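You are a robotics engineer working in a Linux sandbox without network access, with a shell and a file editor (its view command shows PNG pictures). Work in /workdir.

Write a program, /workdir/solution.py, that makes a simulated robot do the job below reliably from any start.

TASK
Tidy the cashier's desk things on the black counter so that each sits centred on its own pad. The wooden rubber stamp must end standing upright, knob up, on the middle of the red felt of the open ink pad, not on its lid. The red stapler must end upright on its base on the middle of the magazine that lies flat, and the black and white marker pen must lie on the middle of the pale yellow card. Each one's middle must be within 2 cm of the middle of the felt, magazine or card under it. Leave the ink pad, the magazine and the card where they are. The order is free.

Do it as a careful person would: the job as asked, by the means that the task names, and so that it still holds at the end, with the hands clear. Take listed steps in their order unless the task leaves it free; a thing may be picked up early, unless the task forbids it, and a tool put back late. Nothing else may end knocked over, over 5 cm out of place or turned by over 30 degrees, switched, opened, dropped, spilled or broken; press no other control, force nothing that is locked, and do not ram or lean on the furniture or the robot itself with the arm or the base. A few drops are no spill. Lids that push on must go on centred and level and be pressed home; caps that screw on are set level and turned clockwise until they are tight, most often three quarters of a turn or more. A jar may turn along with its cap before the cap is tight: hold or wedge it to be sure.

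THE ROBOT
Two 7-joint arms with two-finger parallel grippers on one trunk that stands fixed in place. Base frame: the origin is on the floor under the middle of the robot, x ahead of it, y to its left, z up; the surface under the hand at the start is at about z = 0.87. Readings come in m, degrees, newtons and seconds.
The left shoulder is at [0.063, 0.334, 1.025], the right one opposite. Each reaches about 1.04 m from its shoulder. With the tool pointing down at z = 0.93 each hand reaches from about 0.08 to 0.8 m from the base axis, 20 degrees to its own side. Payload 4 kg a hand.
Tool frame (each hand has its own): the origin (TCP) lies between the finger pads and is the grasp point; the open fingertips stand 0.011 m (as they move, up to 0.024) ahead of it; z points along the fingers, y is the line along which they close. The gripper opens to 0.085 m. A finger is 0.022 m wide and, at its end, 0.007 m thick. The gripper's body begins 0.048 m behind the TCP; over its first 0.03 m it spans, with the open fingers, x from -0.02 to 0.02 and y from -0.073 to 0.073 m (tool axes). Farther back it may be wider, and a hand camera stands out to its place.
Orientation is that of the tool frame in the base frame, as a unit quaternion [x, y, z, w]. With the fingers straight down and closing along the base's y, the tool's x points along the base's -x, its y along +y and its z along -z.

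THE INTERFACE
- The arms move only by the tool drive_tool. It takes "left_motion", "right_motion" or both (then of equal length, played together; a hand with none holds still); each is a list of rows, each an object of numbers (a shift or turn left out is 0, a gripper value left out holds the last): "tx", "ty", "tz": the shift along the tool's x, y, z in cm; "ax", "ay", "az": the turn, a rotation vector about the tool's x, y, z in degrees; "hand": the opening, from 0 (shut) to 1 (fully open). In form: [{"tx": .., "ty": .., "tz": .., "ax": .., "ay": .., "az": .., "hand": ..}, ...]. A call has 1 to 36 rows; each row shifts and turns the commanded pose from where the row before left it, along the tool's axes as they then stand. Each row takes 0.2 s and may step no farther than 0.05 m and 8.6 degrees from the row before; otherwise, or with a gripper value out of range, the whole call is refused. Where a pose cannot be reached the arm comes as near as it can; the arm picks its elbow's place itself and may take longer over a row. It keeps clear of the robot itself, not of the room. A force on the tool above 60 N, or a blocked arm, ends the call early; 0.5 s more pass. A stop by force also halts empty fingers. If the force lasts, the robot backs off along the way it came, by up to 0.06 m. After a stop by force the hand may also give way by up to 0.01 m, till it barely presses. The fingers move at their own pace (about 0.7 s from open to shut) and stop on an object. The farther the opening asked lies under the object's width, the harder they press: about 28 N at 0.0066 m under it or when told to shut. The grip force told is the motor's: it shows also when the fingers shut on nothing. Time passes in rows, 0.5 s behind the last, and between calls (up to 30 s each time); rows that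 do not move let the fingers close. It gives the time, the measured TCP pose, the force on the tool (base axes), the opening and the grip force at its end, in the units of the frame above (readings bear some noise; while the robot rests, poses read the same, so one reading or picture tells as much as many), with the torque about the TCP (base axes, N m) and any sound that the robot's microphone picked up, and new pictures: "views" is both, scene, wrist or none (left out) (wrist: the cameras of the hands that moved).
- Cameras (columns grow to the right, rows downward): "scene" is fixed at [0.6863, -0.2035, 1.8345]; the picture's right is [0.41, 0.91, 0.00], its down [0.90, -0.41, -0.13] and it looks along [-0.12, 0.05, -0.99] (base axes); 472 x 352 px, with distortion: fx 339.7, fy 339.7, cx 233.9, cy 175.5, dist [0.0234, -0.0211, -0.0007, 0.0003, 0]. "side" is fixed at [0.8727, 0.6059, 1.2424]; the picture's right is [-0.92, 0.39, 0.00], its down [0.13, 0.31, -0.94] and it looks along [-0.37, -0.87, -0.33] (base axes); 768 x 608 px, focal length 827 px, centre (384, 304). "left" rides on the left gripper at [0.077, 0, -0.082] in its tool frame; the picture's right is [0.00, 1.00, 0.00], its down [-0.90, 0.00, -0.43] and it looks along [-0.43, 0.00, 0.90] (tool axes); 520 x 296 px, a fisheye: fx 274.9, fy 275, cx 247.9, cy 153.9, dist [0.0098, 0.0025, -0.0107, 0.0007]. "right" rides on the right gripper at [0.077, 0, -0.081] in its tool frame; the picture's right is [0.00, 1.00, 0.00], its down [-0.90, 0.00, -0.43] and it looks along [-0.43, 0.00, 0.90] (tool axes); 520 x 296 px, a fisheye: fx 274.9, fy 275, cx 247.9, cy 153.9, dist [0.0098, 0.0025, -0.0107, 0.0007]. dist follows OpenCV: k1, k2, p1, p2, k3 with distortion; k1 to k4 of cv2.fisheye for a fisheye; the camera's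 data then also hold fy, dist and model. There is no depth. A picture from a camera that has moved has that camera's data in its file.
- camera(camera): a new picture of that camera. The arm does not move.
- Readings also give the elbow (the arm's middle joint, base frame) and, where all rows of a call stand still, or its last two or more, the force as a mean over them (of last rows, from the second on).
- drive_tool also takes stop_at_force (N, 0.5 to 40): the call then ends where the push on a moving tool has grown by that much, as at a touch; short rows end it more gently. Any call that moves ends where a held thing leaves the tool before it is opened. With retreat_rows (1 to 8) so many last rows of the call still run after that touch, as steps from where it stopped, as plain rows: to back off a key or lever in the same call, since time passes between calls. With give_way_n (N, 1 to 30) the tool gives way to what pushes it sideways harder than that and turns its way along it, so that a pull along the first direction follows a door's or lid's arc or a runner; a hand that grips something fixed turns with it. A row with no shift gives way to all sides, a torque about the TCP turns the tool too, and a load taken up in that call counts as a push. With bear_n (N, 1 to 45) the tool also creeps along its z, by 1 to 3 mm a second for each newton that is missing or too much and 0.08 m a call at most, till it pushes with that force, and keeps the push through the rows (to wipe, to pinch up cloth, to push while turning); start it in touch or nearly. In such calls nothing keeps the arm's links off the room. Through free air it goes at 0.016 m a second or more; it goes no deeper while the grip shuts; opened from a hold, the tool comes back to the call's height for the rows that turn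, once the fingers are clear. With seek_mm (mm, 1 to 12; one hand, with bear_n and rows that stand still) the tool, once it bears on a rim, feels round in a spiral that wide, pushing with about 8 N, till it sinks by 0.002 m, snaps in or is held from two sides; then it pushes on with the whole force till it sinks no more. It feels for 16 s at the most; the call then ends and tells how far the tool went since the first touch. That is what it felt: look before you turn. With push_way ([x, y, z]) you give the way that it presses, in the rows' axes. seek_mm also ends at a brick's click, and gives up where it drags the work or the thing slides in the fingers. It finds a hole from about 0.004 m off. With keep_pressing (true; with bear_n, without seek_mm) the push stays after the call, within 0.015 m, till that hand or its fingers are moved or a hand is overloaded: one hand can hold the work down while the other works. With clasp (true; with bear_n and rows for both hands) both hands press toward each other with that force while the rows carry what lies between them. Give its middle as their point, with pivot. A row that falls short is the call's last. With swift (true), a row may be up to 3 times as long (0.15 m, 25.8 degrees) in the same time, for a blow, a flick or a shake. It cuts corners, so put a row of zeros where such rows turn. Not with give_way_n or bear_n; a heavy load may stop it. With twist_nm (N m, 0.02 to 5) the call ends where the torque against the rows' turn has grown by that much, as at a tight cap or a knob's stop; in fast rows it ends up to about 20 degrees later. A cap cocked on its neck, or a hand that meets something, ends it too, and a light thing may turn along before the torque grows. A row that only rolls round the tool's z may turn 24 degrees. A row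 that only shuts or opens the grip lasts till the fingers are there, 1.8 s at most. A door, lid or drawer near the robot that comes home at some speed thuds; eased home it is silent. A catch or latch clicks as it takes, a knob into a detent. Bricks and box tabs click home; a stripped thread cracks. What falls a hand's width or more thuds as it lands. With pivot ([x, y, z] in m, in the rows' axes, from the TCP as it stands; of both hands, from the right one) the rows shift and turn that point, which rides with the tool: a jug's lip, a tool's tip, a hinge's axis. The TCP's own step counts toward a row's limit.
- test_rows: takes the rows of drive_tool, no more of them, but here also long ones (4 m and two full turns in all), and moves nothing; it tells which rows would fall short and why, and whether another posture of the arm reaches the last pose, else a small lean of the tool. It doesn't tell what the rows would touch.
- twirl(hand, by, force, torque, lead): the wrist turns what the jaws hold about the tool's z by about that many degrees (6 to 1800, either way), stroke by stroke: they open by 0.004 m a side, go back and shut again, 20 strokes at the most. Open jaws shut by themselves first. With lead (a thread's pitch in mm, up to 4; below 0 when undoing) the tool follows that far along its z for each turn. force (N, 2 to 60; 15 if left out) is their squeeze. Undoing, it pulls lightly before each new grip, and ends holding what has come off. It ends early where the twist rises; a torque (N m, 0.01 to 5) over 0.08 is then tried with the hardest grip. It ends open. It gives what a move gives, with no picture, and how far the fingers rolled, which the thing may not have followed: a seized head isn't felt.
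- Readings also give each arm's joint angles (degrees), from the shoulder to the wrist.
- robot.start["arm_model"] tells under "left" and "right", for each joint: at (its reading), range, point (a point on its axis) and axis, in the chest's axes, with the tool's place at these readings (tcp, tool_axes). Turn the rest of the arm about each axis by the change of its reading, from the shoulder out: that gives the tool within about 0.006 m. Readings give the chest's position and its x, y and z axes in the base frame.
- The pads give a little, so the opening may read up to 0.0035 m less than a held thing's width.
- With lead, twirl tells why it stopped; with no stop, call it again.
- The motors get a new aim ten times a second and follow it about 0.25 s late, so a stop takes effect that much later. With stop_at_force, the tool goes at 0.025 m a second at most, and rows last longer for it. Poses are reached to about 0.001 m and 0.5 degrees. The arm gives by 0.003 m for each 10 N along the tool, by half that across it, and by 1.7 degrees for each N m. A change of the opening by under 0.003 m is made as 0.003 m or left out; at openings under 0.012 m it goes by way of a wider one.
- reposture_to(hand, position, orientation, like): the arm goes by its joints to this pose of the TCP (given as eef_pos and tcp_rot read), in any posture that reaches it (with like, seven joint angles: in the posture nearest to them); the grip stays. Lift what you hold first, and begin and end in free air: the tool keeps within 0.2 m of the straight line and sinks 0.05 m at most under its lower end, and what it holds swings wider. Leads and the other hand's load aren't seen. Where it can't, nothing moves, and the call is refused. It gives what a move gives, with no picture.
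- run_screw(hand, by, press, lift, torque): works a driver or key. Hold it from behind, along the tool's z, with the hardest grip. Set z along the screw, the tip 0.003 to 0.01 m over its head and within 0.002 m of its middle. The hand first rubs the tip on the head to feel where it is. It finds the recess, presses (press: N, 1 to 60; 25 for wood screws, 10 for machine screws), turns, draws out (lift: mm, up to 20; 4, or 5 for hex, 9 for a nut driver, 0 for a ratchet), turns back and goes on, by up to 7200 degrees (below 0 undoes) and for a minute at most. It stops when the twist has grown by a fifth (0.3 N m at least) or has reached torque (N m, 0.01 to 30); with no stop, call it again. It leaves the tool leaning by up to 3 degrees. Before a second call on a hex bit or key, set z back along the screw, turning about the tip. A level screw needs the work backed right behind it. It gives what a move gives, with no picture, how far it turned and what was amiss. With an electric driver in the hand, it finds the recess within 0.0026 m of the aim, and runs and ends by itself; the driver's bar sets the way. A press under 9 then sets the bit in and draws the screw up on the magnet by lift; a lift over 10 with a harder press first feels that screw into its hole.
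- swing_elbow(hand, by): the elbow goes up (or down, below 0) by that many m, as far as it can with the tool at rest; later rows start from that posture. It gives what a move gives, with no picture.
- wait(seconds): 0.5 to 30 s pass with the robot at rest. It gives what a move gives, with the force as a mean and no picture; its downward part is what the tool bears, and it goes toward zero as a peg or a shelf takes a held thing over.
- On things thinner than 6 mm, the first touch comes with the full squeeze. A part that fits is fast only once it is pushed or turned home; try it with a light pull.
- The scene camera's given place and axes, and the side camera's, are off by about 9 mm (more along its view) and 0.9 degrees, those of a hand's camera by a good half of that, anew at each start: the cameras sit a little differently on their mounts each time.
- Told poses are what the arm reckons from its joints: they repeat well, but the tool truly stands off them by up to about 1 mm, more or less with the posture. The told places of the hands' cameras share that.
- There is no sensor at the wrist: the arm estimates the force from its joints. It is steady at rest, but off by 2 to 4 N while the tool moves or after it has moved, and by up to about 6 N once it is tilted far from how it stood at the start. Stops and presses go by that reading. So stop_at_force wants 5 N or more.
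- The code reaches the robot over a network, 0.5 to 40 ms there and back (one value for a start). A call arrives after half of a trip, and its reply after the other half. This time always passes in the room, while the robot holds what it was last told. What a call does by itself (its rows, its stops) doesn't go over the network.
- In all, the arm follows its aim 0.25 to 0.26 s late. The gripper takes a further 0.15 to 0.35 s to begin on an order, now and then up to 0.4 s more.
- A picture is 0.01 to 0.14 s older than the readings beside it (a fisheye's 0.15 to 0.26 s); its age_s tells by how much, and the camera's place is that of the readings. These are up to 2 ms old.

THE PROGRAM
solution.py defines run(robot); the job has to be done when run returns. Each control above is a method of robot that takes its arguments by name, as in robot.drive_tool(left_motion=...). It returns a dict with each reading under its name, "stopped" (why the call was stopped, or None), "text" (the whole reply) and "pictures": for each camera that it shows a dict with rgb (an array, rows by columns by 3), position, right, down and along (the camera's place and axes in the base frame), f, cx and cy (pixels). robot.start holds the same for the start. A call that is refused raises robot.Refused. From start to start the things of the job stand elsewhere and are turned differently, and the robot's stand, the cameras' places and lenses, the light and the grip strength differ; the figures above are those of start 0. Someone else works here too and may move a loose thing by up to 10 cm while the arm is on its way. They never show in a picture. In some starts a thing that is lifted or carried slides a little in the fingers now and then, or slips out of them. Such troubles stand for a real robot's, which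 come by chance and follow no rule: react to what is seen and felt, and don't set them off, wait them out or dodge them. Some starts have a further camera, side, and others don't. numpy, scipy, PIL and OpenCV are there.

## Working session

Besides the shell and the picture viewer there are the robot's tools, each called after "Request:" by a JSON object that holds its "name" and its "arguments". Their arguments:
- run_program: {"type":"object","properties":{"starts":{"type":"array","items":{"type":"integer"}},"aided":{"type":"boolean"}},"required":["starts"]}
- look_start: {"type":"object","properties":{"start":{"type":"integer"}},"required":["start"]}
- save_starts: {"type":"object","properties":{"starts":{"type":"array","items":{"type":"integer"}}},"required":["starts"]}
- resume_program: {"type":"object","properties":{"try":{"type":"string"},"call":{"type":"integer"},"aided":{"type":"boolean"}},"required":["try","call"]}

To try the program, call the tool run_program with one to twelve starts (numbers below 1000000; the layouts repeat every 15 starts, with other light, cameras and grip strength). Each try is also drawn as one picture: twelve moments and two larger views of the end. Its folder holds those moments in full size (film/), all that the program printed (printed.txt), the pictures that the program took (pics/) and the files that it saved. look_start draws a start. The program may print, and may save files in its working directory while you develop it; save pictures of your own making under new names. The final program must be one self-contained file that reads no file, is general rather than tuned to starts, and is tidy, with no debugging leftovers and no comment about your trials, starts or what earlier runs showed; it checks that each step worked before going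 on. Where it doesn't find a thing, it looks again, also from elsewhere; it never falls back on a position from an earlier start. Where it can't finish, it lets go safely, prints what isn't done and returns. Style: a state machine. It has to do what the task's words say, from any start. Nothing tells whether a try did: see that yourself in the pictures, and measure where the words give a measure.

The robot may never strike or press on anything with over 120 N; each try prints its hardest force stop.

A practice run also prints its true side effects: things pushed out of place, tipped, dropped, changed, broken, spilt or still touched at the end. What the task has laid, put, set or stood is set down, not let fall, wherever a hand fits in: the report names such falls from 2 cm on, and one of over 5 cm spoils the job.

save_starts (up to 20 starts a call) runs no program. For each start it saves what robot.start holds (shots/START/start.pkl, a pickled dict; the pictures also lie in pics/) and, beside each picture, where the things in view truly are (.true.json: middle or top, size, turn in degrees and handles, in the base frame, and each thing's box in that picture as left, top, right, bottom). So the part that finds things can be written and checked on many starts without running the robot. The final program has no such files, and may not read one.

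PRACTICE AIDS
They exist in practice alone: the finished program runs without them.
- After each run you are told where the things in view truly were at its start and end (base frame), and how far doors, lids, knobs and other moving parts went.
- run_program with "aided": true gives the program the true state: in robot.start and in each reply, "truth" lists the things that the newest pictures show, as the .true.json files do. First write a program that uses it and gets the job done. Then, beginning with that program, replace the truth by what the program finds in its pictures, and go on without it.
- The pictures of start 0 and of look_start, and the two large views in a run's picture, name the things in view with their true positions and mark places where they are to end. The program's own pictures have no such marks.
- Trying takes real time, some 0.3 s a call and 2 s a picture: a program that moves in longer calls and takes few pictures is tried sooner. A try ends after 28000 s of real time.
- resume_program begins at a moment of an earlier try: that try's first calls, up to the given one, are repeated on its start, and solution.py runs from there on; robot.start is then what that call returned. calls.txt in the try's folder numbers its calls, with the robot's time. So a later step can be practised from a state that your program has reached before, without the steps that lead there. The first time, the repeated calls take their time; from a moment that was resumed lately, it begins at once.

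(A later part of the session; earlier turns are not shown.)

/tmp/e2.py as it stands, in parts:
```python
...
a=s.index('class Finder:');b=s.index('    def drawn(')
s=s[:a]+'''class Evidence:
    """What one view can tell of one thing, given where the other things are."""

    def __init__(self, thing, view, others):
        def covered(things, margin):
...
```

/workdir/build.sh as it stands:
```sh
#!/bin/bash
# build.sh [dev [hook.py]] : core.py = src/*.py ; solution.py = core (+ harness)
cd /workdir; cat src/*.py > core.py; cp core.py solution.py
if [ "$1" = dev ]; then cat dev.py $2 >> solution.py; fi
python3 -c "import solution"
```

Request:
{"name": "run_program", "arguments": {"starts": [212,213,214,5000,5001,5002,5003,5004,5005,5006,5007,5008]}}

```text
start 212: the program ran to its end; ended at 186 s after 74 calls; force stops 0; side effects: none; picture: runs/019_start212/film.png
truly, at the start (base frame, m): rubber stamp middle [0.79, -0.087, 0.909], turned 90.0 degrees; ink pad top [0.716, -0.37, 0.884], turned 90.0 degrees; stapler middle [0.559, -0.321, 0.886], turned 90.0 degrees; ruttlemay magazine middle [0.73, 0.08, 0.873], turned 90.0 degrees; marker pen middle [0.486, -0.307, 0.879], turned 90.0 degrees; rain check card middle [0.473, -0.157, 0.87], turned -26.0 degrees; stapler arm middle [0.559, -0.319, 0.911], turned to -0.0 degrees (shut 0.0, open 9.0); pineapple middle [0.57, -0.6, 1.005], turned 90.0 degrees; buttermilk bottle middle [0.445, -0.665, 0.999], turned -170.0 degrees; ink pad middle [0.68, -0.37, 0.878], turned 90.0 degrees; gelatin box middle [0.385, -0.8, 0.92], turned 90.0 degrees
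truly, at the end (base frame, m): rubber stamp middle [0.716, -0.369, 0.923], turned 91.0 degrees; ink pad top [0.716, -0.37, 0.884], turned 90.0 degrees; stapler middle [0.732, 0.083, 0.893], turned -165.0 degrees; ruttlemay magazine middle [0.73, 0.08, 0.873], turned 90.0 degrees; marker pen middle [0.475, -0.156, 0.879], turned 155.0 degrees; rain check card middle [0.473, -0.157, 0.87], turned -26.0 degrees; ink pad middle [0.68, -0.37, 0.878], turned 90.0 degrees; pineapple middle [0.57, -0.6, 1.005], turned 90.0 degrees; lid middle [0.445, -0.665, 1.123], turned -170.0 degrees
truly, parts that move: stapler arm turns from 0 (shut) to 9 (open) degrees: -0 at the start, -0 to -0 on the way, -0 at the end
done: the stamp is 3 mm from the middle of the ink pad
done: the stapler is 1 mm from the middle of the magazine
done: the marker is 1 mm from the middle of the card

start 213: the program ran to its end; ended at 219 s after 92 calls; force stops 0; side effects: none; picture: runs/019_start213/film.png
truly, at the start (base frame, m): rubber stamp middle [0.748, -0.146, 0.909], turned 90.0 degrees; ink pad top [0.716, -0.37, 0.884], turned 90.0 degrees; stapler middle [0.442, -0.51, 0.886], turned 90.0 degrees; ruttlemay magazine middle [0.73, 0.08, 0.873], turned 90.0 degrees; marker pen middle [0.448, -0.206, 0.879], turned 90.0 degrees; rain check card middle [0.479, -0.089, 0.87], turned -174.0 degrees; stapler arm middle [0.442, -0.508, 0.911], turned to -0.0 degrees (shut 0.0, open 9.0); pineapple middle [0.57, -0.6, 1.005], turned 90.0 degrees; lid middle [0.445, -0.665, 1.123], turned -170.0 degrees; ink pad middle [0.68, -0.37, 0.878], turned 90.0 degrees; buttermilk bottle middle [0.445, -0.665, 0.999], turned -170.0 degrees
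truly, at the end (base frame, m): rubber stamp middle [0.715, -0.37, 0.923], turned 89.0 degrees; ink pad top [0.716, -0.37, 0.884], turned 90.0 degrees; stapler middle [0.731, 0.08, 0.893], turned -165.0 degrees; ruttlemay magazine middle [0.73, 0.08, 0.873], turned 90.0 degrees; marker pen middle [0.481, -0.09, 0.879], turned 6.0 degrees; rain check card middle [0.479, -0.089, 0.87], turned -174.0 degrees; ink pad middle [0.68, -0.37, 0.878], turned 90.0 degrees; pineapple middle [0.57, -0.6, 1.005], turned 90.0 degrees; lid middle [0.445, -0.665, 1.123], turned -170.0 degrees
truly, parts that move: stapler arm turns from 0 (shut) to 9 (open) degrees: -0 at the start, -0 to -0 on the way, -0 at the end
CARRY: stopped in row 13 (right hand): the held thing left the tool; the commanded pose is now the measured one
done: the stamp is 5 mm from the middle of the ink pad
done: the stapler is 1 mm from the middle of the magazine
done: the marker is 2 mm from the middle of the card

start 214: the program ran to its end; ended at 185 s after 74 calls; force stops 0; side effects: none; picture: runs/019_start214/film.png
truly, at the start (base frame, m): rubber stamp middle [0.806, -0.064, 0.909], turned 90.0 degrees; ink pad top [0.716, -0.32, 0.884], turned 90.0 degrees; stapler middle [0.438, -0.426, 0.886], turned 90.0 degrees; ruttlemay magazine middle [0.73, 0.13, 0.873], turned 90.0 degrees; marker pen middle [0.423, -0.034, 0.879], turned 90.0 degrees; rain check card middle [0.364, -0.046, 0.87], turned 87.0 degrees; stapler arm middle [0.438, -0.424, 0.911], turned to -0.0 degrees (shut 0.0, open 9.0); lid middle [0.445, -0.615, 1.123], turned -170.0 degrees; pineapple middle [0.57, -0.55, 1.005], turned 90.0 degrees; buttermilk bottle middle [0.445, -0.615, 0.999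], turned -170.0 degrees; ink pad middle [0.68, -0.32, 0.878], turned 90.0 degrees; gelatin box middle [0.385, -0.75, 0.92], turned 90.0 degrees
truly, at the end (base frame, m): rubber stamp middle [0.717, -0.319, 0.923], turned 90.0 degrees; ink pad top [0.716, -0.32, 0.884], turned 90.0 degrees; stapler middle [0.732, 0.131, 0.893], turned -165.0 degrees; ruttlemay magazine middle [0.73, 0.13, 0.873], turned 90.0 degrees; marker pen middle [0.366, -0.046, 0.879], turned 103.0 degrees; rain check card middle [0.364, -0.046, 0.87], turned 87.0 degrees; ink pad middle [0.68, -0.32, 0.878], turned 90.0 degrees; pineapple middle [0.57, -0.55, 1.005], turned 90.0 degrees; lid middle [0.445, -0.615, 1.123], turned -170.0 degrees; buttermilk bottle middle [0.445, -0.615, 0.999], turned -170.0 degrees
truly, parts that move: stapler arm turns from 0 (shut) to 9 (open) degrees: -0 at the start, -0 to -0 on the way, -0 at the end
done: the stamp is 1 mm from the middle of the ink pad
done: the stapler is 0 mm from the middle of the magazine
done: the marker is 3 mm from the middle of the card

start 5000: the program ran to its end; ended at 203 s after 78 calls; force stops 0; side effects: none; picture: runs/019_start5000/film.png
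truly, at the start (base frame, m): rubber stamp middle [0.775, -0.198, 0.909], turned 90.0 degrees; ink pad top [0.766, -0.42, 0.884], turned 90.0 degrees; stapler middle [0.512, -0.261, 0.886], turned 90.0 degrees; ruttlemay magazine middle [0.78, 0.03, 0.873], turned 90.0 degrees; marker pen middle [0.621, -0.167, 0.879], turned 90.0 degrees; rain check card middle [0.461, -0.07, 0.87], turned -56.0 degrees; stapler arm middle [0.512, -0.259, 0.911], turned to -0.0 degrees (shut 0.0, open 9.0); ink pad middle [0.73, -0.42, 0.878], turned 90.0 degrees; lid middle [0.495, -0.715, 1.123], turned -170.0 degrees; pineapple middle [0.62, -0.65, 1.005], turned 90.0 degrees; buttermilk bottle middle [0.495, -0.715, 0.999], turned -170.0 degrees
truly, at the end (base frame, m): rubber stamp middle [0.766, -0.42, 0.923], turned 90.0 degrees; ink pad top [0.766, -0.42, 0.884], turned 90.0 degrees; stapler middle [0.782, 0.032, 0.893], turned 180.0 degrees; ruttlemay magazine middle [0.781, 0.03, 0.873], turned 90.0 degrees; marker pen middle [0.462, -0.068, 0.879], turned 124.0 degrees; rain check card middle [0.461, -0.07, 0.87], turned -56.0 degrees; ink pad middle [0.73, -0.42, 0.878], turned 90.0 degrees; stapler arm middle [0.781, 0.032, 0.918], turned to -0.0 degrees (shut 0.0, open 9.0)
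truly, parts that move: stapler arm turns from 0 (shut) to 9 (open) degrees: -0 at the start, -0 to -0 on the way, -0 at the end
done: the stamp is 0 mm from the middle of the ink pad
done: the stapler is 1 mm from the middle of the magazine
done: the marker is 6 mm from the middle of the card

start 5001: the program ran to its end; ended at 195 s after 76 calls; force stops 0; side effects: none; picture: runs/019_start5001/film.png
truly, at the start (base frame, m): rubber stamp middle [0.665, -0.262, 0.909], turned 90.0 degrees; ink pad top [0.716, -0.37, 0.884], turned 90.0 degrees; stapler middle [0.533, -0.207, 0.886], turned 90.0 degrees; ruttlemay magazine middle [0.73, 0.08, 0.873], turned 90.0 degrees; marker pen middle [0.542, -0.015, 0.879], turned 90.0 degrees; rain check card middle [0.458, -0.032, 0.87], turned -167.0 degrees; stapler arm middle [0.533, -0.205, 0.911], turned to -0.0 degrees (shut 0.0, open 9.0); ink pad middle [0.68, -0.37, 0.878], turned 90.0 degrees; pineapple middle [0.57, -0.6, 1.005], turned 90.0 degrees; lid middle [0.445, -0.665, 1.123], turned -170.0 degrees; buttermilk bottle middle [0.445, -0.665, 0.999], turned -170.0 degrees
truly, at the end (base frame, m): rubber stamp middle [0.717, -0.369, 0.923], turned 89.0 degrees; ink pad top [0.716, -0.37, 0.884], turned 90.0 degrees; stapler middle [0.731, 0.081, 0.893], turned -180.0 degrees; ruttlemay magazine middle [0.73, 0.08, 0.873], turned 90.0 degrees; marker pen middle [0.46, -0.033, 0.879], turned 12.0 degrees; rain check card middle [0.458, -0.032, 0.87], turned -167.0 degrees; ink pad middle [0.68, -0.37, 0.878], turned 90.0 degrees; pineapple middle [0.57, -0.6, 1.005], turned 90.0 degrees; lid middle [0.445, -0.665, 1.123], turned -170.0 degrees
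truly, parts that move: stapler arm turns from 0 (shut) to 9 (open) degrees: -0 at the start, -0 to -0 on the way, -0 at the end
done: the stamp is 1 mm from the middle of the ink pad
done: the stapler is 0 mm from the middle of the magazine
done: the marker is 3 mm from the middle of the card

start 5002: the program ran to its end; ended at 183 s after 74 calls; force stops 0; side effects: none; picture: runs/019_start5002/film.png
truly, at the start (base frame, m): rubber stamp middle [0.619, -0.183, 0.909], turned 90.0 degrees; ink pad top [0.716, -0.37, 0.884], turned 90.0 degrees; stapler middle [0.515, -0.345, 0.886], turned 90.0 degrees; ruttlemay magazine middle [0.73, 0.08, 0.873], turned 90.0 degrees; marker pen middle [0.578, -0.328, 0.879], turned 90.0 degrees; rain check card middle [0.373, -0.026, 0.87], turned -102.0 degrees; stapler arm middle [0.515, -0.343, 0.911], turned to -0.0 degrees (shut 0.0, open 9.0); lid middle [0.445, -0.665, 1.123], turned -170.0 degrees; buttermilk bottle middle [0.445, -0.665, 0.999], turned -170.0 degrees; pineapple middle [0.57, -0.6, 1.005], turned 90.0 degrees; ink pad middle [0.68, -0.37, 0.878], turned 90.0 degrees
truly, at the end (base frame, m): rubber stamp middle [0.717, -0.368, 0.923], turned 90.0 degrees; ink pad top [0.716, -0.37, 0.884], turned 90.0 degrees; stapler middle [0.731, 0.081, 0.893], turned -165.0 degrees; ruttlemay magazine middle [0.73, 0.08, 0.873], turned 90.0 degrees; marker pen middle [0.373, -0.027, 0.879], turned 79.0 degrees; rain check card middle [0.373, -0.026, 0.87], turned -102.0 degrees; ink pad middle [0.68, -0.37, 0.878], turned 90.0 degrees; pineapple middle [0.57, -0.6, 1.005], turned 90.0 degrees; lid middle [0.445, -0.665, 1.123], turned -170.0 degrees
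truly, parts that move: stapler arm turns from 0 (shut) to 9 (open) degrees: -0 at the start, -0 to -0 on the way, -0 at the end
done: the stamp is 2 mm from the middle of the ink pad
done: the stapler is 1 mm from the middle of the magazine
done: the marker is 2 mm from the middle of the card

start 5003: the program ran to its end; ended at 184 s after 74 calls; force stops 0; side effects: none; picture: runs/019_start5003/film.png
truly, at the start (base frame, m): rubber stamp middle [0.752, -0.314, 0.909], turned 90.0 degrees; ink pad top [0.716, -0.42, 0.884], turned 90.0 degrees; stapler middle [0.646, -0.267, 0.886], turned 90.0 degrees; ruttlemay magazine middle [0.73, 0.03, 0.873], turned 90.0 degrees; marker pen middle [0.542, -0.065, 0.879], turned 90.0 degrees; rain check card middle [0.413, 0.041, 0.87], turned -104.0 degrees; stapler arm middle [0.646, -0.265, 0.911], turned to -0.0 degrees (shut 0.0, open 9.0); lid middle [0.445, -0.715, 1.123], turned -170.0 degrees
truly, at the end (base frame, m): rubber stamp middle [0.717, -0.42, 0.923], turned 90.0 degrees; ink pad top [0.716, -0.42, 0.884], turned 90.0 degrees; stapler middle [0.73, 0.03, 0.893], turned 180.0 degrees; ruttlemay magazine middle [0.73, 0.03, 0.873], turned 90.0 degrees; marker pen middle [0.414, 0.042, 0.879], turned 77.0 degrees; rain check card middle [0.413, 0.041, 0.87], turned -104.0 degrees; ink pad middle [0.68, -0.42, 0.878], turned 90.0 degrees; stapler arm middle [0.729, 0.03, 0.918], turned to -0.0 degrees (shut 0.0, open 9.0)
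truly, parts that move: stapler arm turns from 0 (shut) to 9 (open) degrees: -0 at the start, -0 to -0 on the way, -0 at the end
done: the stamp is 1 mm from the middle of the ink pad
done: the stapler is 1 mm from the middle of the magazine
done: the marker is 3 mm from the middle of the card

start 5004: the program ran to its end; ended at 230 s after 96 calls; force stops 0; side effects: none; picture: runs/019_start5004/film.png
truly, at the start (base frame, m): rubber stamp middle [0.831, -0.246, 0.909], turned 90.0 degrees; ink pad top [0.716, -0.32, 0.884], turned 90.0 degrees; stapler middle [0.66, -0.138, 0.886], turned 90.0 degrees; ruttlemay magazine middle [0.73, 0.13, 0.873], turned 90.0 degrees; marker pen middle [0.565, -0.31, 0.879], turned 90.0 degrees; rain check card middle [0.445, -0.038, 0.87], turned 37.0 degrees; lid middle [0.445, -0.615, 1.123], turned -170.0 degrees; stapler arm middle [0.66, -0.136, 0.911], turned to -0.0 degrees (shut 0.0, open 9.0); pineapple middle [0.57, -0.55, 1.005], turned 90.0 degrees; buttermilk bottle middle [0.445, -0.615, 0.999], turned -170.0 degrees; ink pad middle [0.68, -0.32, 0.878], turned 90.0 degrees
truly, at the end (base frame, m): rubber stamp middle [0.719, -0.318, 0.923], turned 89.0 degrees; ink pad top [0.716, -0.32, 0.884], turned 90.0 degrees; stapler middle [0.729, 0.131, 0.893], turned 105.0 degrees; ruttlemay magazine middle [0.73, 0.13, 0.873], turned 90.0 degrees; marker pen middle [0.448, -0.039, 0.879], turned 38.0 degrees; rain check card middle [0.445, -0.037, 0.87], turned 37.0 degrees; ink pad middle [0.68, -0.32, 0.878], turned 90.0 degrees; pineapple middle [0.57, -0.55, 1.005], turned 90.0 degrees; lid middle [0.445, -0.615, 1.123], turned -170.0 degrees; buttermilk bottle middle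 [0.445, -0.615, 0.999], turned -170.0 degrees
truly, parts that move: stapler arm turns from 0 (shut) to 9 (open) degrees: -0 at the start, -0 to -0 on the way, -0 at the end
GRIP: the stapler is no longer where it was
GRIP: the marker is no longer where it was
done: the stamp is 1 mm from the middle of the ink pad
done: the stapler is 1 mm from the middle of the magazine
done: the marker is 3 mm from the middle of the card

start 5005: the program ran to its end; ended at 220 s after 88 calls; force stops 0; side effects: none; picture: runs/019_start5005/film.png
truly, at the start (base frame, m): rubber stamp middle [0.849, -0.296, 0.909], turned 90.0 degrees; ink pad top [0.716, -0.32, 0.884], turned 90.0 degrees; stapler middle [0.373, -0.17, 0.886], turned 90.0 degrees; ruttlemay magazine middle [0.73, 0.13, 0.873], turned 90.0 degrees; marker pen middle [0.742, -0.178, 0.879], turned 90.0 degrees; rain check card middle [0.4, 0.013, 0.87], turned 175.0 degrees; stapler arm middle [0.373, -0.168, 0.911], turned to -0.0 degrees (shut 0.0, open 9.0); lid middle [0.445, -0.615, 1.123], turned -170.0 degrees; buttermilk bottle middle [0.445, -0.615, 0.999], turned -170.0 degrees; pineapple middle [0.57, -0.55, 1.005], turned 90.0 degrees; ink pad middle [0.68, -0.32, 0.878], turned 90.0 degrees
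truly, at the end (base frame, m): rubber stamp middle [0.717, -0.318, 0.923], turned 88.0 degrees; ink pad top [0.716, -0.32, 0.884], turned 90.0 degrees; stapler middle [0.734, 0.132, 0.893], turned -179.0 degrees; ruttlemay magazine middle [0.73, 0.13, 0.873], turned 90.0 degrees; marker pen middle [0.398, 0.015, 0.881], turned 160.0 degrees; rain check card middle [0.4, 0.013, 0.87], turned 175.0 degrees; ink pad middle [0.68, -0.32, 0.878], turned 90.0 degrees; pineapple middle [0.57, -0.55, 1.005], turned 90.0 degrees; lid middle [0.445, -0.615, 1.123], turned -170.0 degrees; buttermilk bottle middle [0.445, -0.615, 0.999], turned -170.0 degrees
truly, parts that move: stapler arm turns from 0 (shut) to 9 (open) degrees: -0 at the start, -0 to -0 on the way, -0 at the end
GRIP: the marker is no longer where it was
done: the stamp is 1 mm from the middle of the ink pad
done: the stapler is 3 mm from the middle of the magazine
done: the marker is 0 mm from the middle of the card

start 5006: the program ran to its end; ended at 219 s after 88 calls; force stops 0; side effects: none; picture: runs/019_start5006/film.png
truly, at the start (base frame, m): rubber stamp middle [0.793, -0.151, 0.909], turned 90.0 degrees; ink pad top [0.716, -0.32, 0.884], turned 90.0 degrees; stapler middle [0.546, -0.374, 0.886], turned 90.0 degrees; ruttlemay magazine middle [0.73, 0.13, 0.873], turned 90.0 degrees; marker pen middle [0.611, -0.051, 0.879], turned 90.0 degrees; rain check card middle [0.394, -0.267, 0.87], turned -5.0 degrees; stapler arm middle [0.546, -0.372, 0.911], turned to -0.0 degrees (shut 0.0, open 9.0); lid middle [0.445, -0.615, 1.123], turned -170.0 degrees; buttermilk bottle middle [0.445, -0.615, 0.999], turned -170.0 degrees; pineapple middle [0.57, -0.55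, 1.005], turned 90.0 degrees; ink pad middle [0.68, -0.32, 0.878], turned 90.0 degrees
truly, at the end (base frame, m): rubber stamp middle [0.717, -0.319, 0.923], turned 91.0 degrees; ink pad top [0.716, -0.32, 0.884], turned 90.0 degrees; stapler middle [0.731, 0.13, 0.893], turned -165.0 degrees; ruttlemay magazine middle [0.73, 0.13, 0.873], turned 90.0 degrees; marker pen middle [0.395, -0.266, 0.879], turned 145.0 degrees; rain check card middle [0.394, -0.267, 0.87], turned -5.0 degrees; stapler arm middle [0.729, 0.129, 0.918], turned to -0.0 degrees (shut 0.0, open 9.0); ink pad middle [0.68, -0.32, 0.878], turned 90.0 degrees
truly, parts that move: stapler arm turns from 0 (shut) to 9 (open) degrees: -0 at the start, -0 to -0 on the way, -0 at the end
GRIP: the stapler is no longer where it was
done: the stamp is 1 mm from the middle of the ink pad
done: the stapler is 1 mm from the middle of the magazine
done: the marker is 2 mm from the middle of the card

start 5007: the program ran to its end; ended at 214 s after 84 calls; force stops 0; side effects: none; picture: runs/019_start5007/film.png
truly, at the start (base frame, m): rubber stamp middle [0.79, -0.139, 0.909], turned 90.0 degrees; ink pad top [0.716, -0.37, 0.884], turned 90.0 degrees; stapler middle [0.534, -0.435, 0.886], turned 90.0 degrees; ruttlemay magazine middle [0.73, 0.08, 0.873], turned 90.0 degrees; marker pen middle [0.631, -0.134, 0.879], turned 90.0 degrees; rain check card middle [0.398, -0.238, 0.87], turned 98.0 degrees; stapler arm middle [0.534, -0.433, 0.911], turned to -0.0 degrees (shut 0.0, open 9.0); lid middle [0.445, -0.665, 1.123], turned -170.0 degrees; pineapple middle [0.57, -0.6, 1.005], turned 90.0 degrees; buttermilk bottle middle [0.445, -0.665, 0.999], turned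 -170.0 degrees; ink pad middle [0.68, -0.37, 0.878], turned 90.0 degrees; gelatin box middle [0.385, -0.8, 0.92], turned 90.0 degrees
truly, at the end (base frame, m): rubber stamp middle [0.717, -0.371, 0.923], turned 91.0 degrees; ink pad top [0.716, -0.37, 0.884], turned 90.0 degrees; stapler middle [0.73, 0.079, 0.893], turned -165.0 degrees; ruttlemay magazine middle [0.73, 0.08, 0.873], turned 90.0 degrees; marker pen middle [0.399, -0.238, 0.881], turned 98.0 degrees; rain check card middle [0.398, -0.238, 0.87], turned 98.0 degrees; ink pad middle [0.68, -0.37, 0.878], turned 90.0 degrees; pineapple middle [0.57, -0.6, 1.005], turned 90.0 degrees; lid middle [0.445, -0.665, 1.123], turned -170.0 degrees
truly, parts that move: stapler arm turns from 0 (shut) to 9 (open) degrees: -0 at the start, -0 to -0 on the way, -0 at the end
GRIP: the marker is no longer where it was
done: the stamp is 1 mm from the middle of the ink pad
done: the stapler is 2 mm from the middle of the magazine
done: the marker is 2 mm from the middle of the card

start 5008: the program ran to its end; ended at 201 s after 80 calls; force stops 0; side effects: none; picture: runs/019_start5008/film.png
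truly, at the start (base frame, m): rubber stamp middle [0.695, -0.125, 0.909], turned 90.0 degrees; ink pad top [0.716, -0.32, 0.884], turned 90.0 degrees; stapler middle [0.633, -0.143, 0.886], turned 90.0 degrees; ruttlemay magazine middle [0.73, 0.13, 0.873], turned 90.0 degrees; marker pen middle [0.529, -0.065, 0.879], turned 90.0 degrees; rain check card middle [0.392, -0.291, 0.87], turned 133.0 degrees; lid middle [0.445, -0.615, 1.123], turned -170.0 degrees; buttermilk bottle middle [0.445, -0.615, 0.999], turned -170.0 degrees; pineapple middle [0.57, -0.55, 1.005], turned 90.0 degrees; stapler arm middle [0.633, -0.141, 0.911], turned to -0.0 degrees (shut 0.0, open 9.0); ink pad middle [0.68, -0.32, 0.878], turned 90.0 degrees
truly, at the end (base frame, m): rubber stamp middle [0.717, -0.32, 0.923], turned 90.0 degrees; ink pad top [0.716, -0.32, 0.884], turned 90.0 degrees; stapler middle [0.729, 0.13, 0.893], turned 105.0 degrees; ruttlemay magazine middle [0.73, 0.13, 0.873], turned 90.0 degrees; marker pen middle [0.394, -0.292, 0.879], turned 133.0 degrees; rain check card middle [0.392, -0.291, 0.87], turned 133.0 degrees; stapler arm middle [0.729, 0.131, 0.918], turned to -0.0 degrees (shut 0.0, open 9.0); ink pad middle [0.68, -0.32, 0.878], turned 90.0 degrees
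truly, parts that move: stapler arm turns from 0 (shut) to 9 (open) degrees: -0 at the start, -0 to -0 on the way, -0 at the end
done: the stamp is 1 mm from the middle of the ink pad
done: the stapler is 0 mm from the middle of the magazine
done: the marker is 4 mm from the middle of the card
```

```bash
cd /workdir && python3 - <<'E'
import glob
from PIL import Image
W=Image.new('RGB',(1560,2*388))
for r,s in enumerate((5005,5007)):
    hand=sorted(glob.glob(f'runs/019_start{s}/pics/*_left.png')+glob.glob(f'runs/019_start{s}/pics/*_right.png'))
    scene=sorted(glob.glob(f'runs/019_start{s}/pics/*_scene.png'))
    fs=hand[-2:]+scene[-1:];print(fs)
    for c,f in enumerate(fs):
        im=Image.open(f).convert('RGB');W.paste(im.resize((520,int(520*im.height/im.width))),(520*c,388*r))
W.save('tmp/a.png')
E
cmp solution.py runs/019_start5005/solution.py && echo "solution.py is the tried file"
```

```text
['runs/019_start5005/pics/099_right.png', 'runs/019_start5005/pics/102_right.png', 'runs/019_start5005/pics/102_scene.png']
['runs/019_start5007/pics/093_right.png', 'runs/019_start5007/pics/096_right.png', 'runs/019_start5007/pics/096_scene.png']
solution.py is the tried file
```

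View /workdir/tmp/a.png

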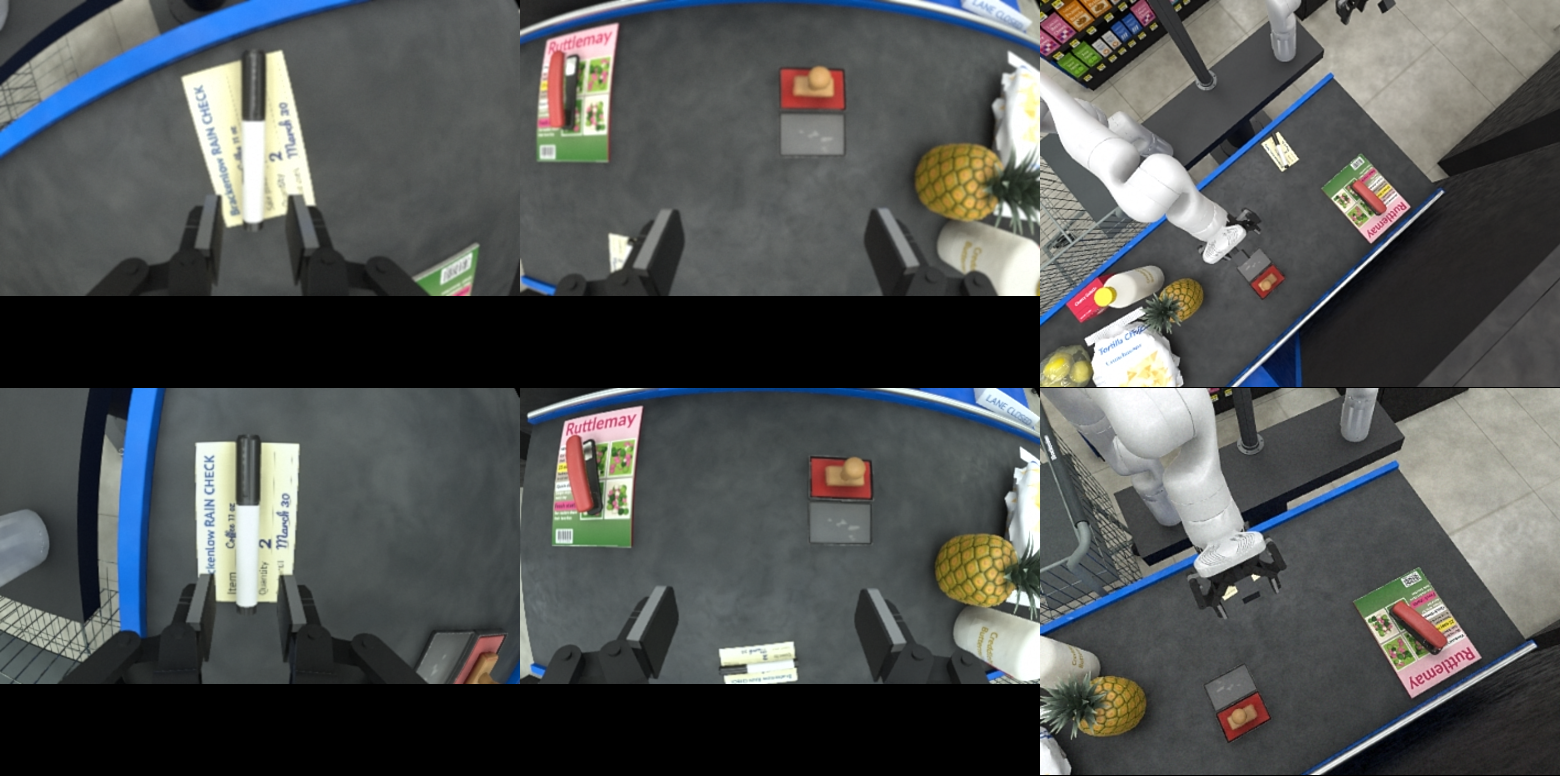

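```bash
cd /workdir && cp solution.py tmp/final_019.py && (echo; echo "_TARGET=STAMP"; cat hook_topple.py) > tmp/h.py && ./build.sh dev tmp/h.py
```

```text
(no output)
```

Request:
{"name": "run_program", "arguments": {"starts": [140,142,144,146,148], "aided": true}}

```text
start 140: the program ran to its end; ended at 258 s after 114 calls; force stops 0; side effects: none; picture: runs/020_start140/film.png
truly, at the start (base frame, m): rubber stamp middle [0.775, -0.198, 0.909], turned 90.0 degrees; ink pad top [0.766, -0.42, 0.884], turned 90.0 degrees; stapler middle [0.512, -0.261, 0.886], turned 90.0 degrees; ruttlemay magazine middle [0.78, 0.03, 0.873], turned 90.0 degrees; marker pen middle [0.621, -0.167, 0.879], turned 90.0 degrees; rain check card middle [0.461, -0.07, 0.87], turned -56.0 degrees; stapler arm middle [0.512, -0.259, 0.911], turned to -0.0 degrees (shut 0.0, open 9.0)
truly, at the end (base frame, m): rubber stamp middle [0.766, -0.42, 0.923], turned -101.0 degrees; ink pad top [0.766, -0.42, 0.884], turned 90.0 degrees; stapler middle [0.79, 0.034, 0.893], turned -179.0 degrees; ruttlemay magazine middle [0.782, 0.034, 0.873], turned 91.0 degrees; marker pen middle [0.461, -0.067, 0.879], turned 124.0 degrees; rain check card middle [0.461, -0.07, 0.87], turned -56.0 degrees; ink pad middle [0.73, -0.42, 0.878], turned 90.0 degrees
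truly, parts that move: stapler arm turns from 0 (shut) to 9 (open) degrees: -0 at the start, -0 to -0 on the way, -0 at the end
CARRY: stopped in row 34 (right hand): the held thing left the tool; the commanded pose is now the measured one
done: the stamp is 3 mm from the middle of the ink pad
done: the stapler is 9 mm from the middle of the magazine
done: the marker is 2 mm from the middle of the card

start 142: the program ran to its end; ended at 268 s after 133 calls; force stops 0; side effects: none; picture: runs/020_start142/film.png
truly, at the start (base frame, m): rubber stamp middle [0.619, -0.183, 0.909], turned 90.0 degrees; ink pad top [0.716, -0.37, 0.884], turned 90.0 degrees; stapler middle [0.515, -0.345, 0.886], turned 90.0 degrees; ruttlemay magazine middle [0.73, 0.08, 0.873], turned 90.0 degrees; marker pen middle [0.578, -0.328, 0.879], turned 90.0 degrees; rain check card middle [0.373, -0.026, 0.87], turned -102.0 degrees; lid middle [0.445, -0.665, 1.123], turned -170.0 degrees; stapler arm middle [0.515, -0.344, 0.911], turned to -0.0 degrees (shut 0.0, open 9.0); buttermilk bottle middle [0.445, -0.665, 0.999], turned -170.0 degrees; pineapple middle [0.57, -0.6, 1.005], turned 90.0 degrees; ink pad middle [0.68, -0.37, 0.878], turned 90.0 degrees; gelatin box middle [0.385, -0.8, 0.92], turned 90.0 degrees
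truly, at the end (base frame, m): rubber stamp middle [0.716, -0.37, 0.923], turned 59.0 degrees; ink pad top [0.716, -0.37, 0.884], turned 90.0 degrees; stapler middle [0.731, 0.08, 0.893], turned 30.0 degrees; ruttlemay magazine middle [0.731, 0.08, 0.873], turned 90.0 degrees; marker pen middle [0.374, -0.025, 0.88], turned 78.0 degrees; rain check card middle [0.373, -0.026, 0.87], turned -102.0 degrees; ink pad middle [0.68, -0.37, 0.878], turned 90.0 degrees; pineapple middle [0.57, -0.6, 1.005], turned 90.0 degrees; lid middle [0.445, -0.665, 1.123], turned -170.0 degrees
truly, parts that move: stapler arm turns from 0 (shut) to 9 (open) degrees: -0 at the start, -0 to -0 on the way, -0 at the end
CARRY: practice: toppled
done: the stamp is 0 mm from the middle of the ink pad
done: the stapler is 1 mm from the middle of the magazine
done: the marker is 1 mm from the middle of the card

start 144: the program ran to its end; ended at 298 s after 133 calls; force stops 0; side effects: none; picture: runs/020_start144/film.png
truly, at the start (base frame, m): rubber stamp middle [0.831, -0.246, 0.909], turned 90.0 degrees; ink pad top [0.716, -0.32, 0.884], turned 90.0 degrees; stapler middle [0.66, -0.138, 0.886], turned 90.0 degrees; ruttlemay magazine middle [0.73, 0.13, 0.873], turned 90.0 degrees; marker pen middle [0.565, -0.31, 0.879], turned 90.0 degrees; rain check card middle [0.445, -0.038, 0.87], turned 37.0 degrees; stapler arm middle [0.66, -0.136, 0.911], turned to -0.0 degrees (shut 0.0, open 9.0); lid middle [0.445, -0.615, 1.123], turned -170.0 degrees; buttermilk bottle middle [0.445, -0.615, 0.999], turned -170.0 degrees; pineapple middle [0.57, -0.55, 1.005], turned 90.0 degrees; ink pad middle [0.68, -0.32, 0.878], turned 90.0 degrees
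truly, at the end (base frame, m): rubber stamp middle [0.719, -0.316, 0.923], turned 105.0 degrees; ink pad top [0.716, -0.32, 0.884], turned 90.0 degrees; stapler middle [0.73, 0.131, 0.893], turned 179.0 degrees; ruttlemay magazine middle [0.73, 0.13, 0.873], turned 90.0 degrees; marker pen middle [0.448, -0.038, 0.88], turned 37.0 degrees; rain check card middle [0.445, -0.038, 0.87], turned 37.0 degrees; ink pad middle [0.68, -0.32, 0.878], turned 90.0 degrees; pineapple middle [0.57, -0.55, 1.005], turned 90.0 degrees; lid middle [0.445, -0.615, 1.123], turned -170.0 degrees; buttermilk bottle middle [0.445, -0.615, 0.999], turned -170.0 degrees
truly, parts that move: stapler arm turns from 0 (shut) to 9 (open) degrees: -0 at the start, -0 to -0 on the way, -0 at the end
CARRY: practice: toppled
GRIP: the marker is no longer where it was
done: the stamp is 7 mm from the middle of the ink pad
done: the stapler is 1 mm from the middle of the magazine
done: the marker is 0 mm from the middle of the card

start 146: the program ran to its end; ended at 349 s after 168 calls; force stops 0; side effects: none; picture: runs/020_start146/film.png
truly, at the start (base frame, m): rubber stamp middle [0.793, -0.151, 0.909], turned 90.0 degrees; ink pad top [0.716, -0.32, 0.884], turned 90.0 degrees; stapler middle [0.546, -0.374, 0.886], turned 90.0 degrees; ruttlemay magazine middle [0.73, 0.13, 0.873], turned 90.0 degrees; marker pen middle [0.611, -0.051, 0.879], turned 90.0 degrees; rain check card middle [0.394, -0.267, 0.87], turned -5.0 degrees; lid middle [0.445, -0.615, 1.123], turned -170.0 degrees; stapler arm middle [0.546, -0.372, 0.911], turned to -0.0 degrees (shut 0.0, open 9.0); buttermilk bottle middle [0.445, -0.615, 0.999], turned -170.0 degrees; pineapple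 middle [0.57, -0.55, 1.005], turned 90.0 degrees
truly, at the end (base frame, m): rubber stamp middle [0.72, -0.321, 0.923], turned 90.0 degrees; ink pad top [0.716, -0.32, 0.884], turned 90.0 degrees; stapler middle [0.733, 0.13, 0.893], turned -180.0 degrees; ruttlemay magazine middle [0.73, 0.13, 0.873], turned 90.0 degrees; marker pen middle [0.395, -0.265, 0.879], turned 145.0 degrees; rain check card middle [0.394, -0.267, 0.87], turned -5.0 degrees; ink pad middle [0.68, -0.32, 0.878], turned 90.0 degrees; pineapple middle [0.57, -0.55, 1.005], turned 90.0 degrees; lid middle [0.445, -0.615, 1.123], turned -170.0 degrees; buttermilk bottle middle [0.445, -0.615, 0.999], turned -170.0 degrees
truly, parts that move: stapler arm turns from 0 (shut) to 9 (open) degrees: -0 at the start, -0 to -0 on the way, -0 at the end
CARRY: practice: toppled
CARRY: there is no clear way for the right hand
GRIP: the stapler is no longer where it was
done: the stamp is 5 mm from the middle of the ink pad
done: the stapler is 5 mm from the middle of the magazine
done: the marker is 4 mm from the middle of the card

start 148: the program ran to its end; ended at 262 s after 106 calls; force stops 0; side effects: none; picture: runs/020_start148/film.png
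truly, at the start (base frame, m): rubber stamp middle [0.695, -0.125, 0.909], turned 90.0 degrees; ink pad top [0.716, -0.32, 0.884], turned 90.0 degrees; stapler middle [0.633, -0.143, 0.886], turned 90.0 degrees; ruttlemay magazine middle [0.73, 0.13, 0.873], turned 90.0 degrees; marker pen middle [0.529, -0.065, 0.879], turned 90.0 degrees; rain check card middle [0.392, -0.291, 0.87], turned 133.0 degrees; lid middle [0.445, -0.615, 1.123], turned -170.0 degrees; buttermilk bottle middle [0.445, -0.615, 0.999], turned -170.0 degrees; pineapple middle [0.57, -0.55, 1.005], turned 90.0 degrees; stapler arm middle [0.633, -0.141, 0.911], turned to -0.0 degrees (shut 0.0, open 9.0)
truly, at the end (base frame, m): rubber stamp middle [0.72, -0.32, 0.923], turned -91.0 degrees; ink pad top [0.716, -0.32, 0.884], turned 90.0 degrees; stapler middle [0.729, 0.129, 0.893], turned 105.0 degrees; ruttlemay magazine middle [0.73, 0.13, 0.873], turned 90.0 degrees; marker pen middle [0.393, -0.29, 0.879], turned 133.0 degrees; rain check card middle [0.392, -0.291, 0.87], turned 133.0 degrees; ink pad middle [0.68, -0.32, 0.878], turned 90.0 degrees; pineapple middle [0.57, -0.55, 1.005], turned 90.0 degrees; lid middle [0.445, -0.615, 1.123], turned -170.0 degrees; buttermilk bottle middle [0.445, -0.615, 0.999], turned -170.0 degrees
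truly, parts that move: stapler arm turns from 0 (shut) to 9 (open) degrees: -0 at the start, -0 to -0 on the way, -0 at the end
CARRY: practice: toppled
GRIP: the stapler is no longer where it was
done: the stamp is 0 mm from the middle of the ink pad
done: the stapler is 1 mm from the middle of the magazine
done: the marker is 2 mm from the middle of the card
```

```bash
cd /workdir && ./build.sh && cmp solution.py runs/019_start212/solution.py && echo "final file restored"
```

```text
final file restored
```

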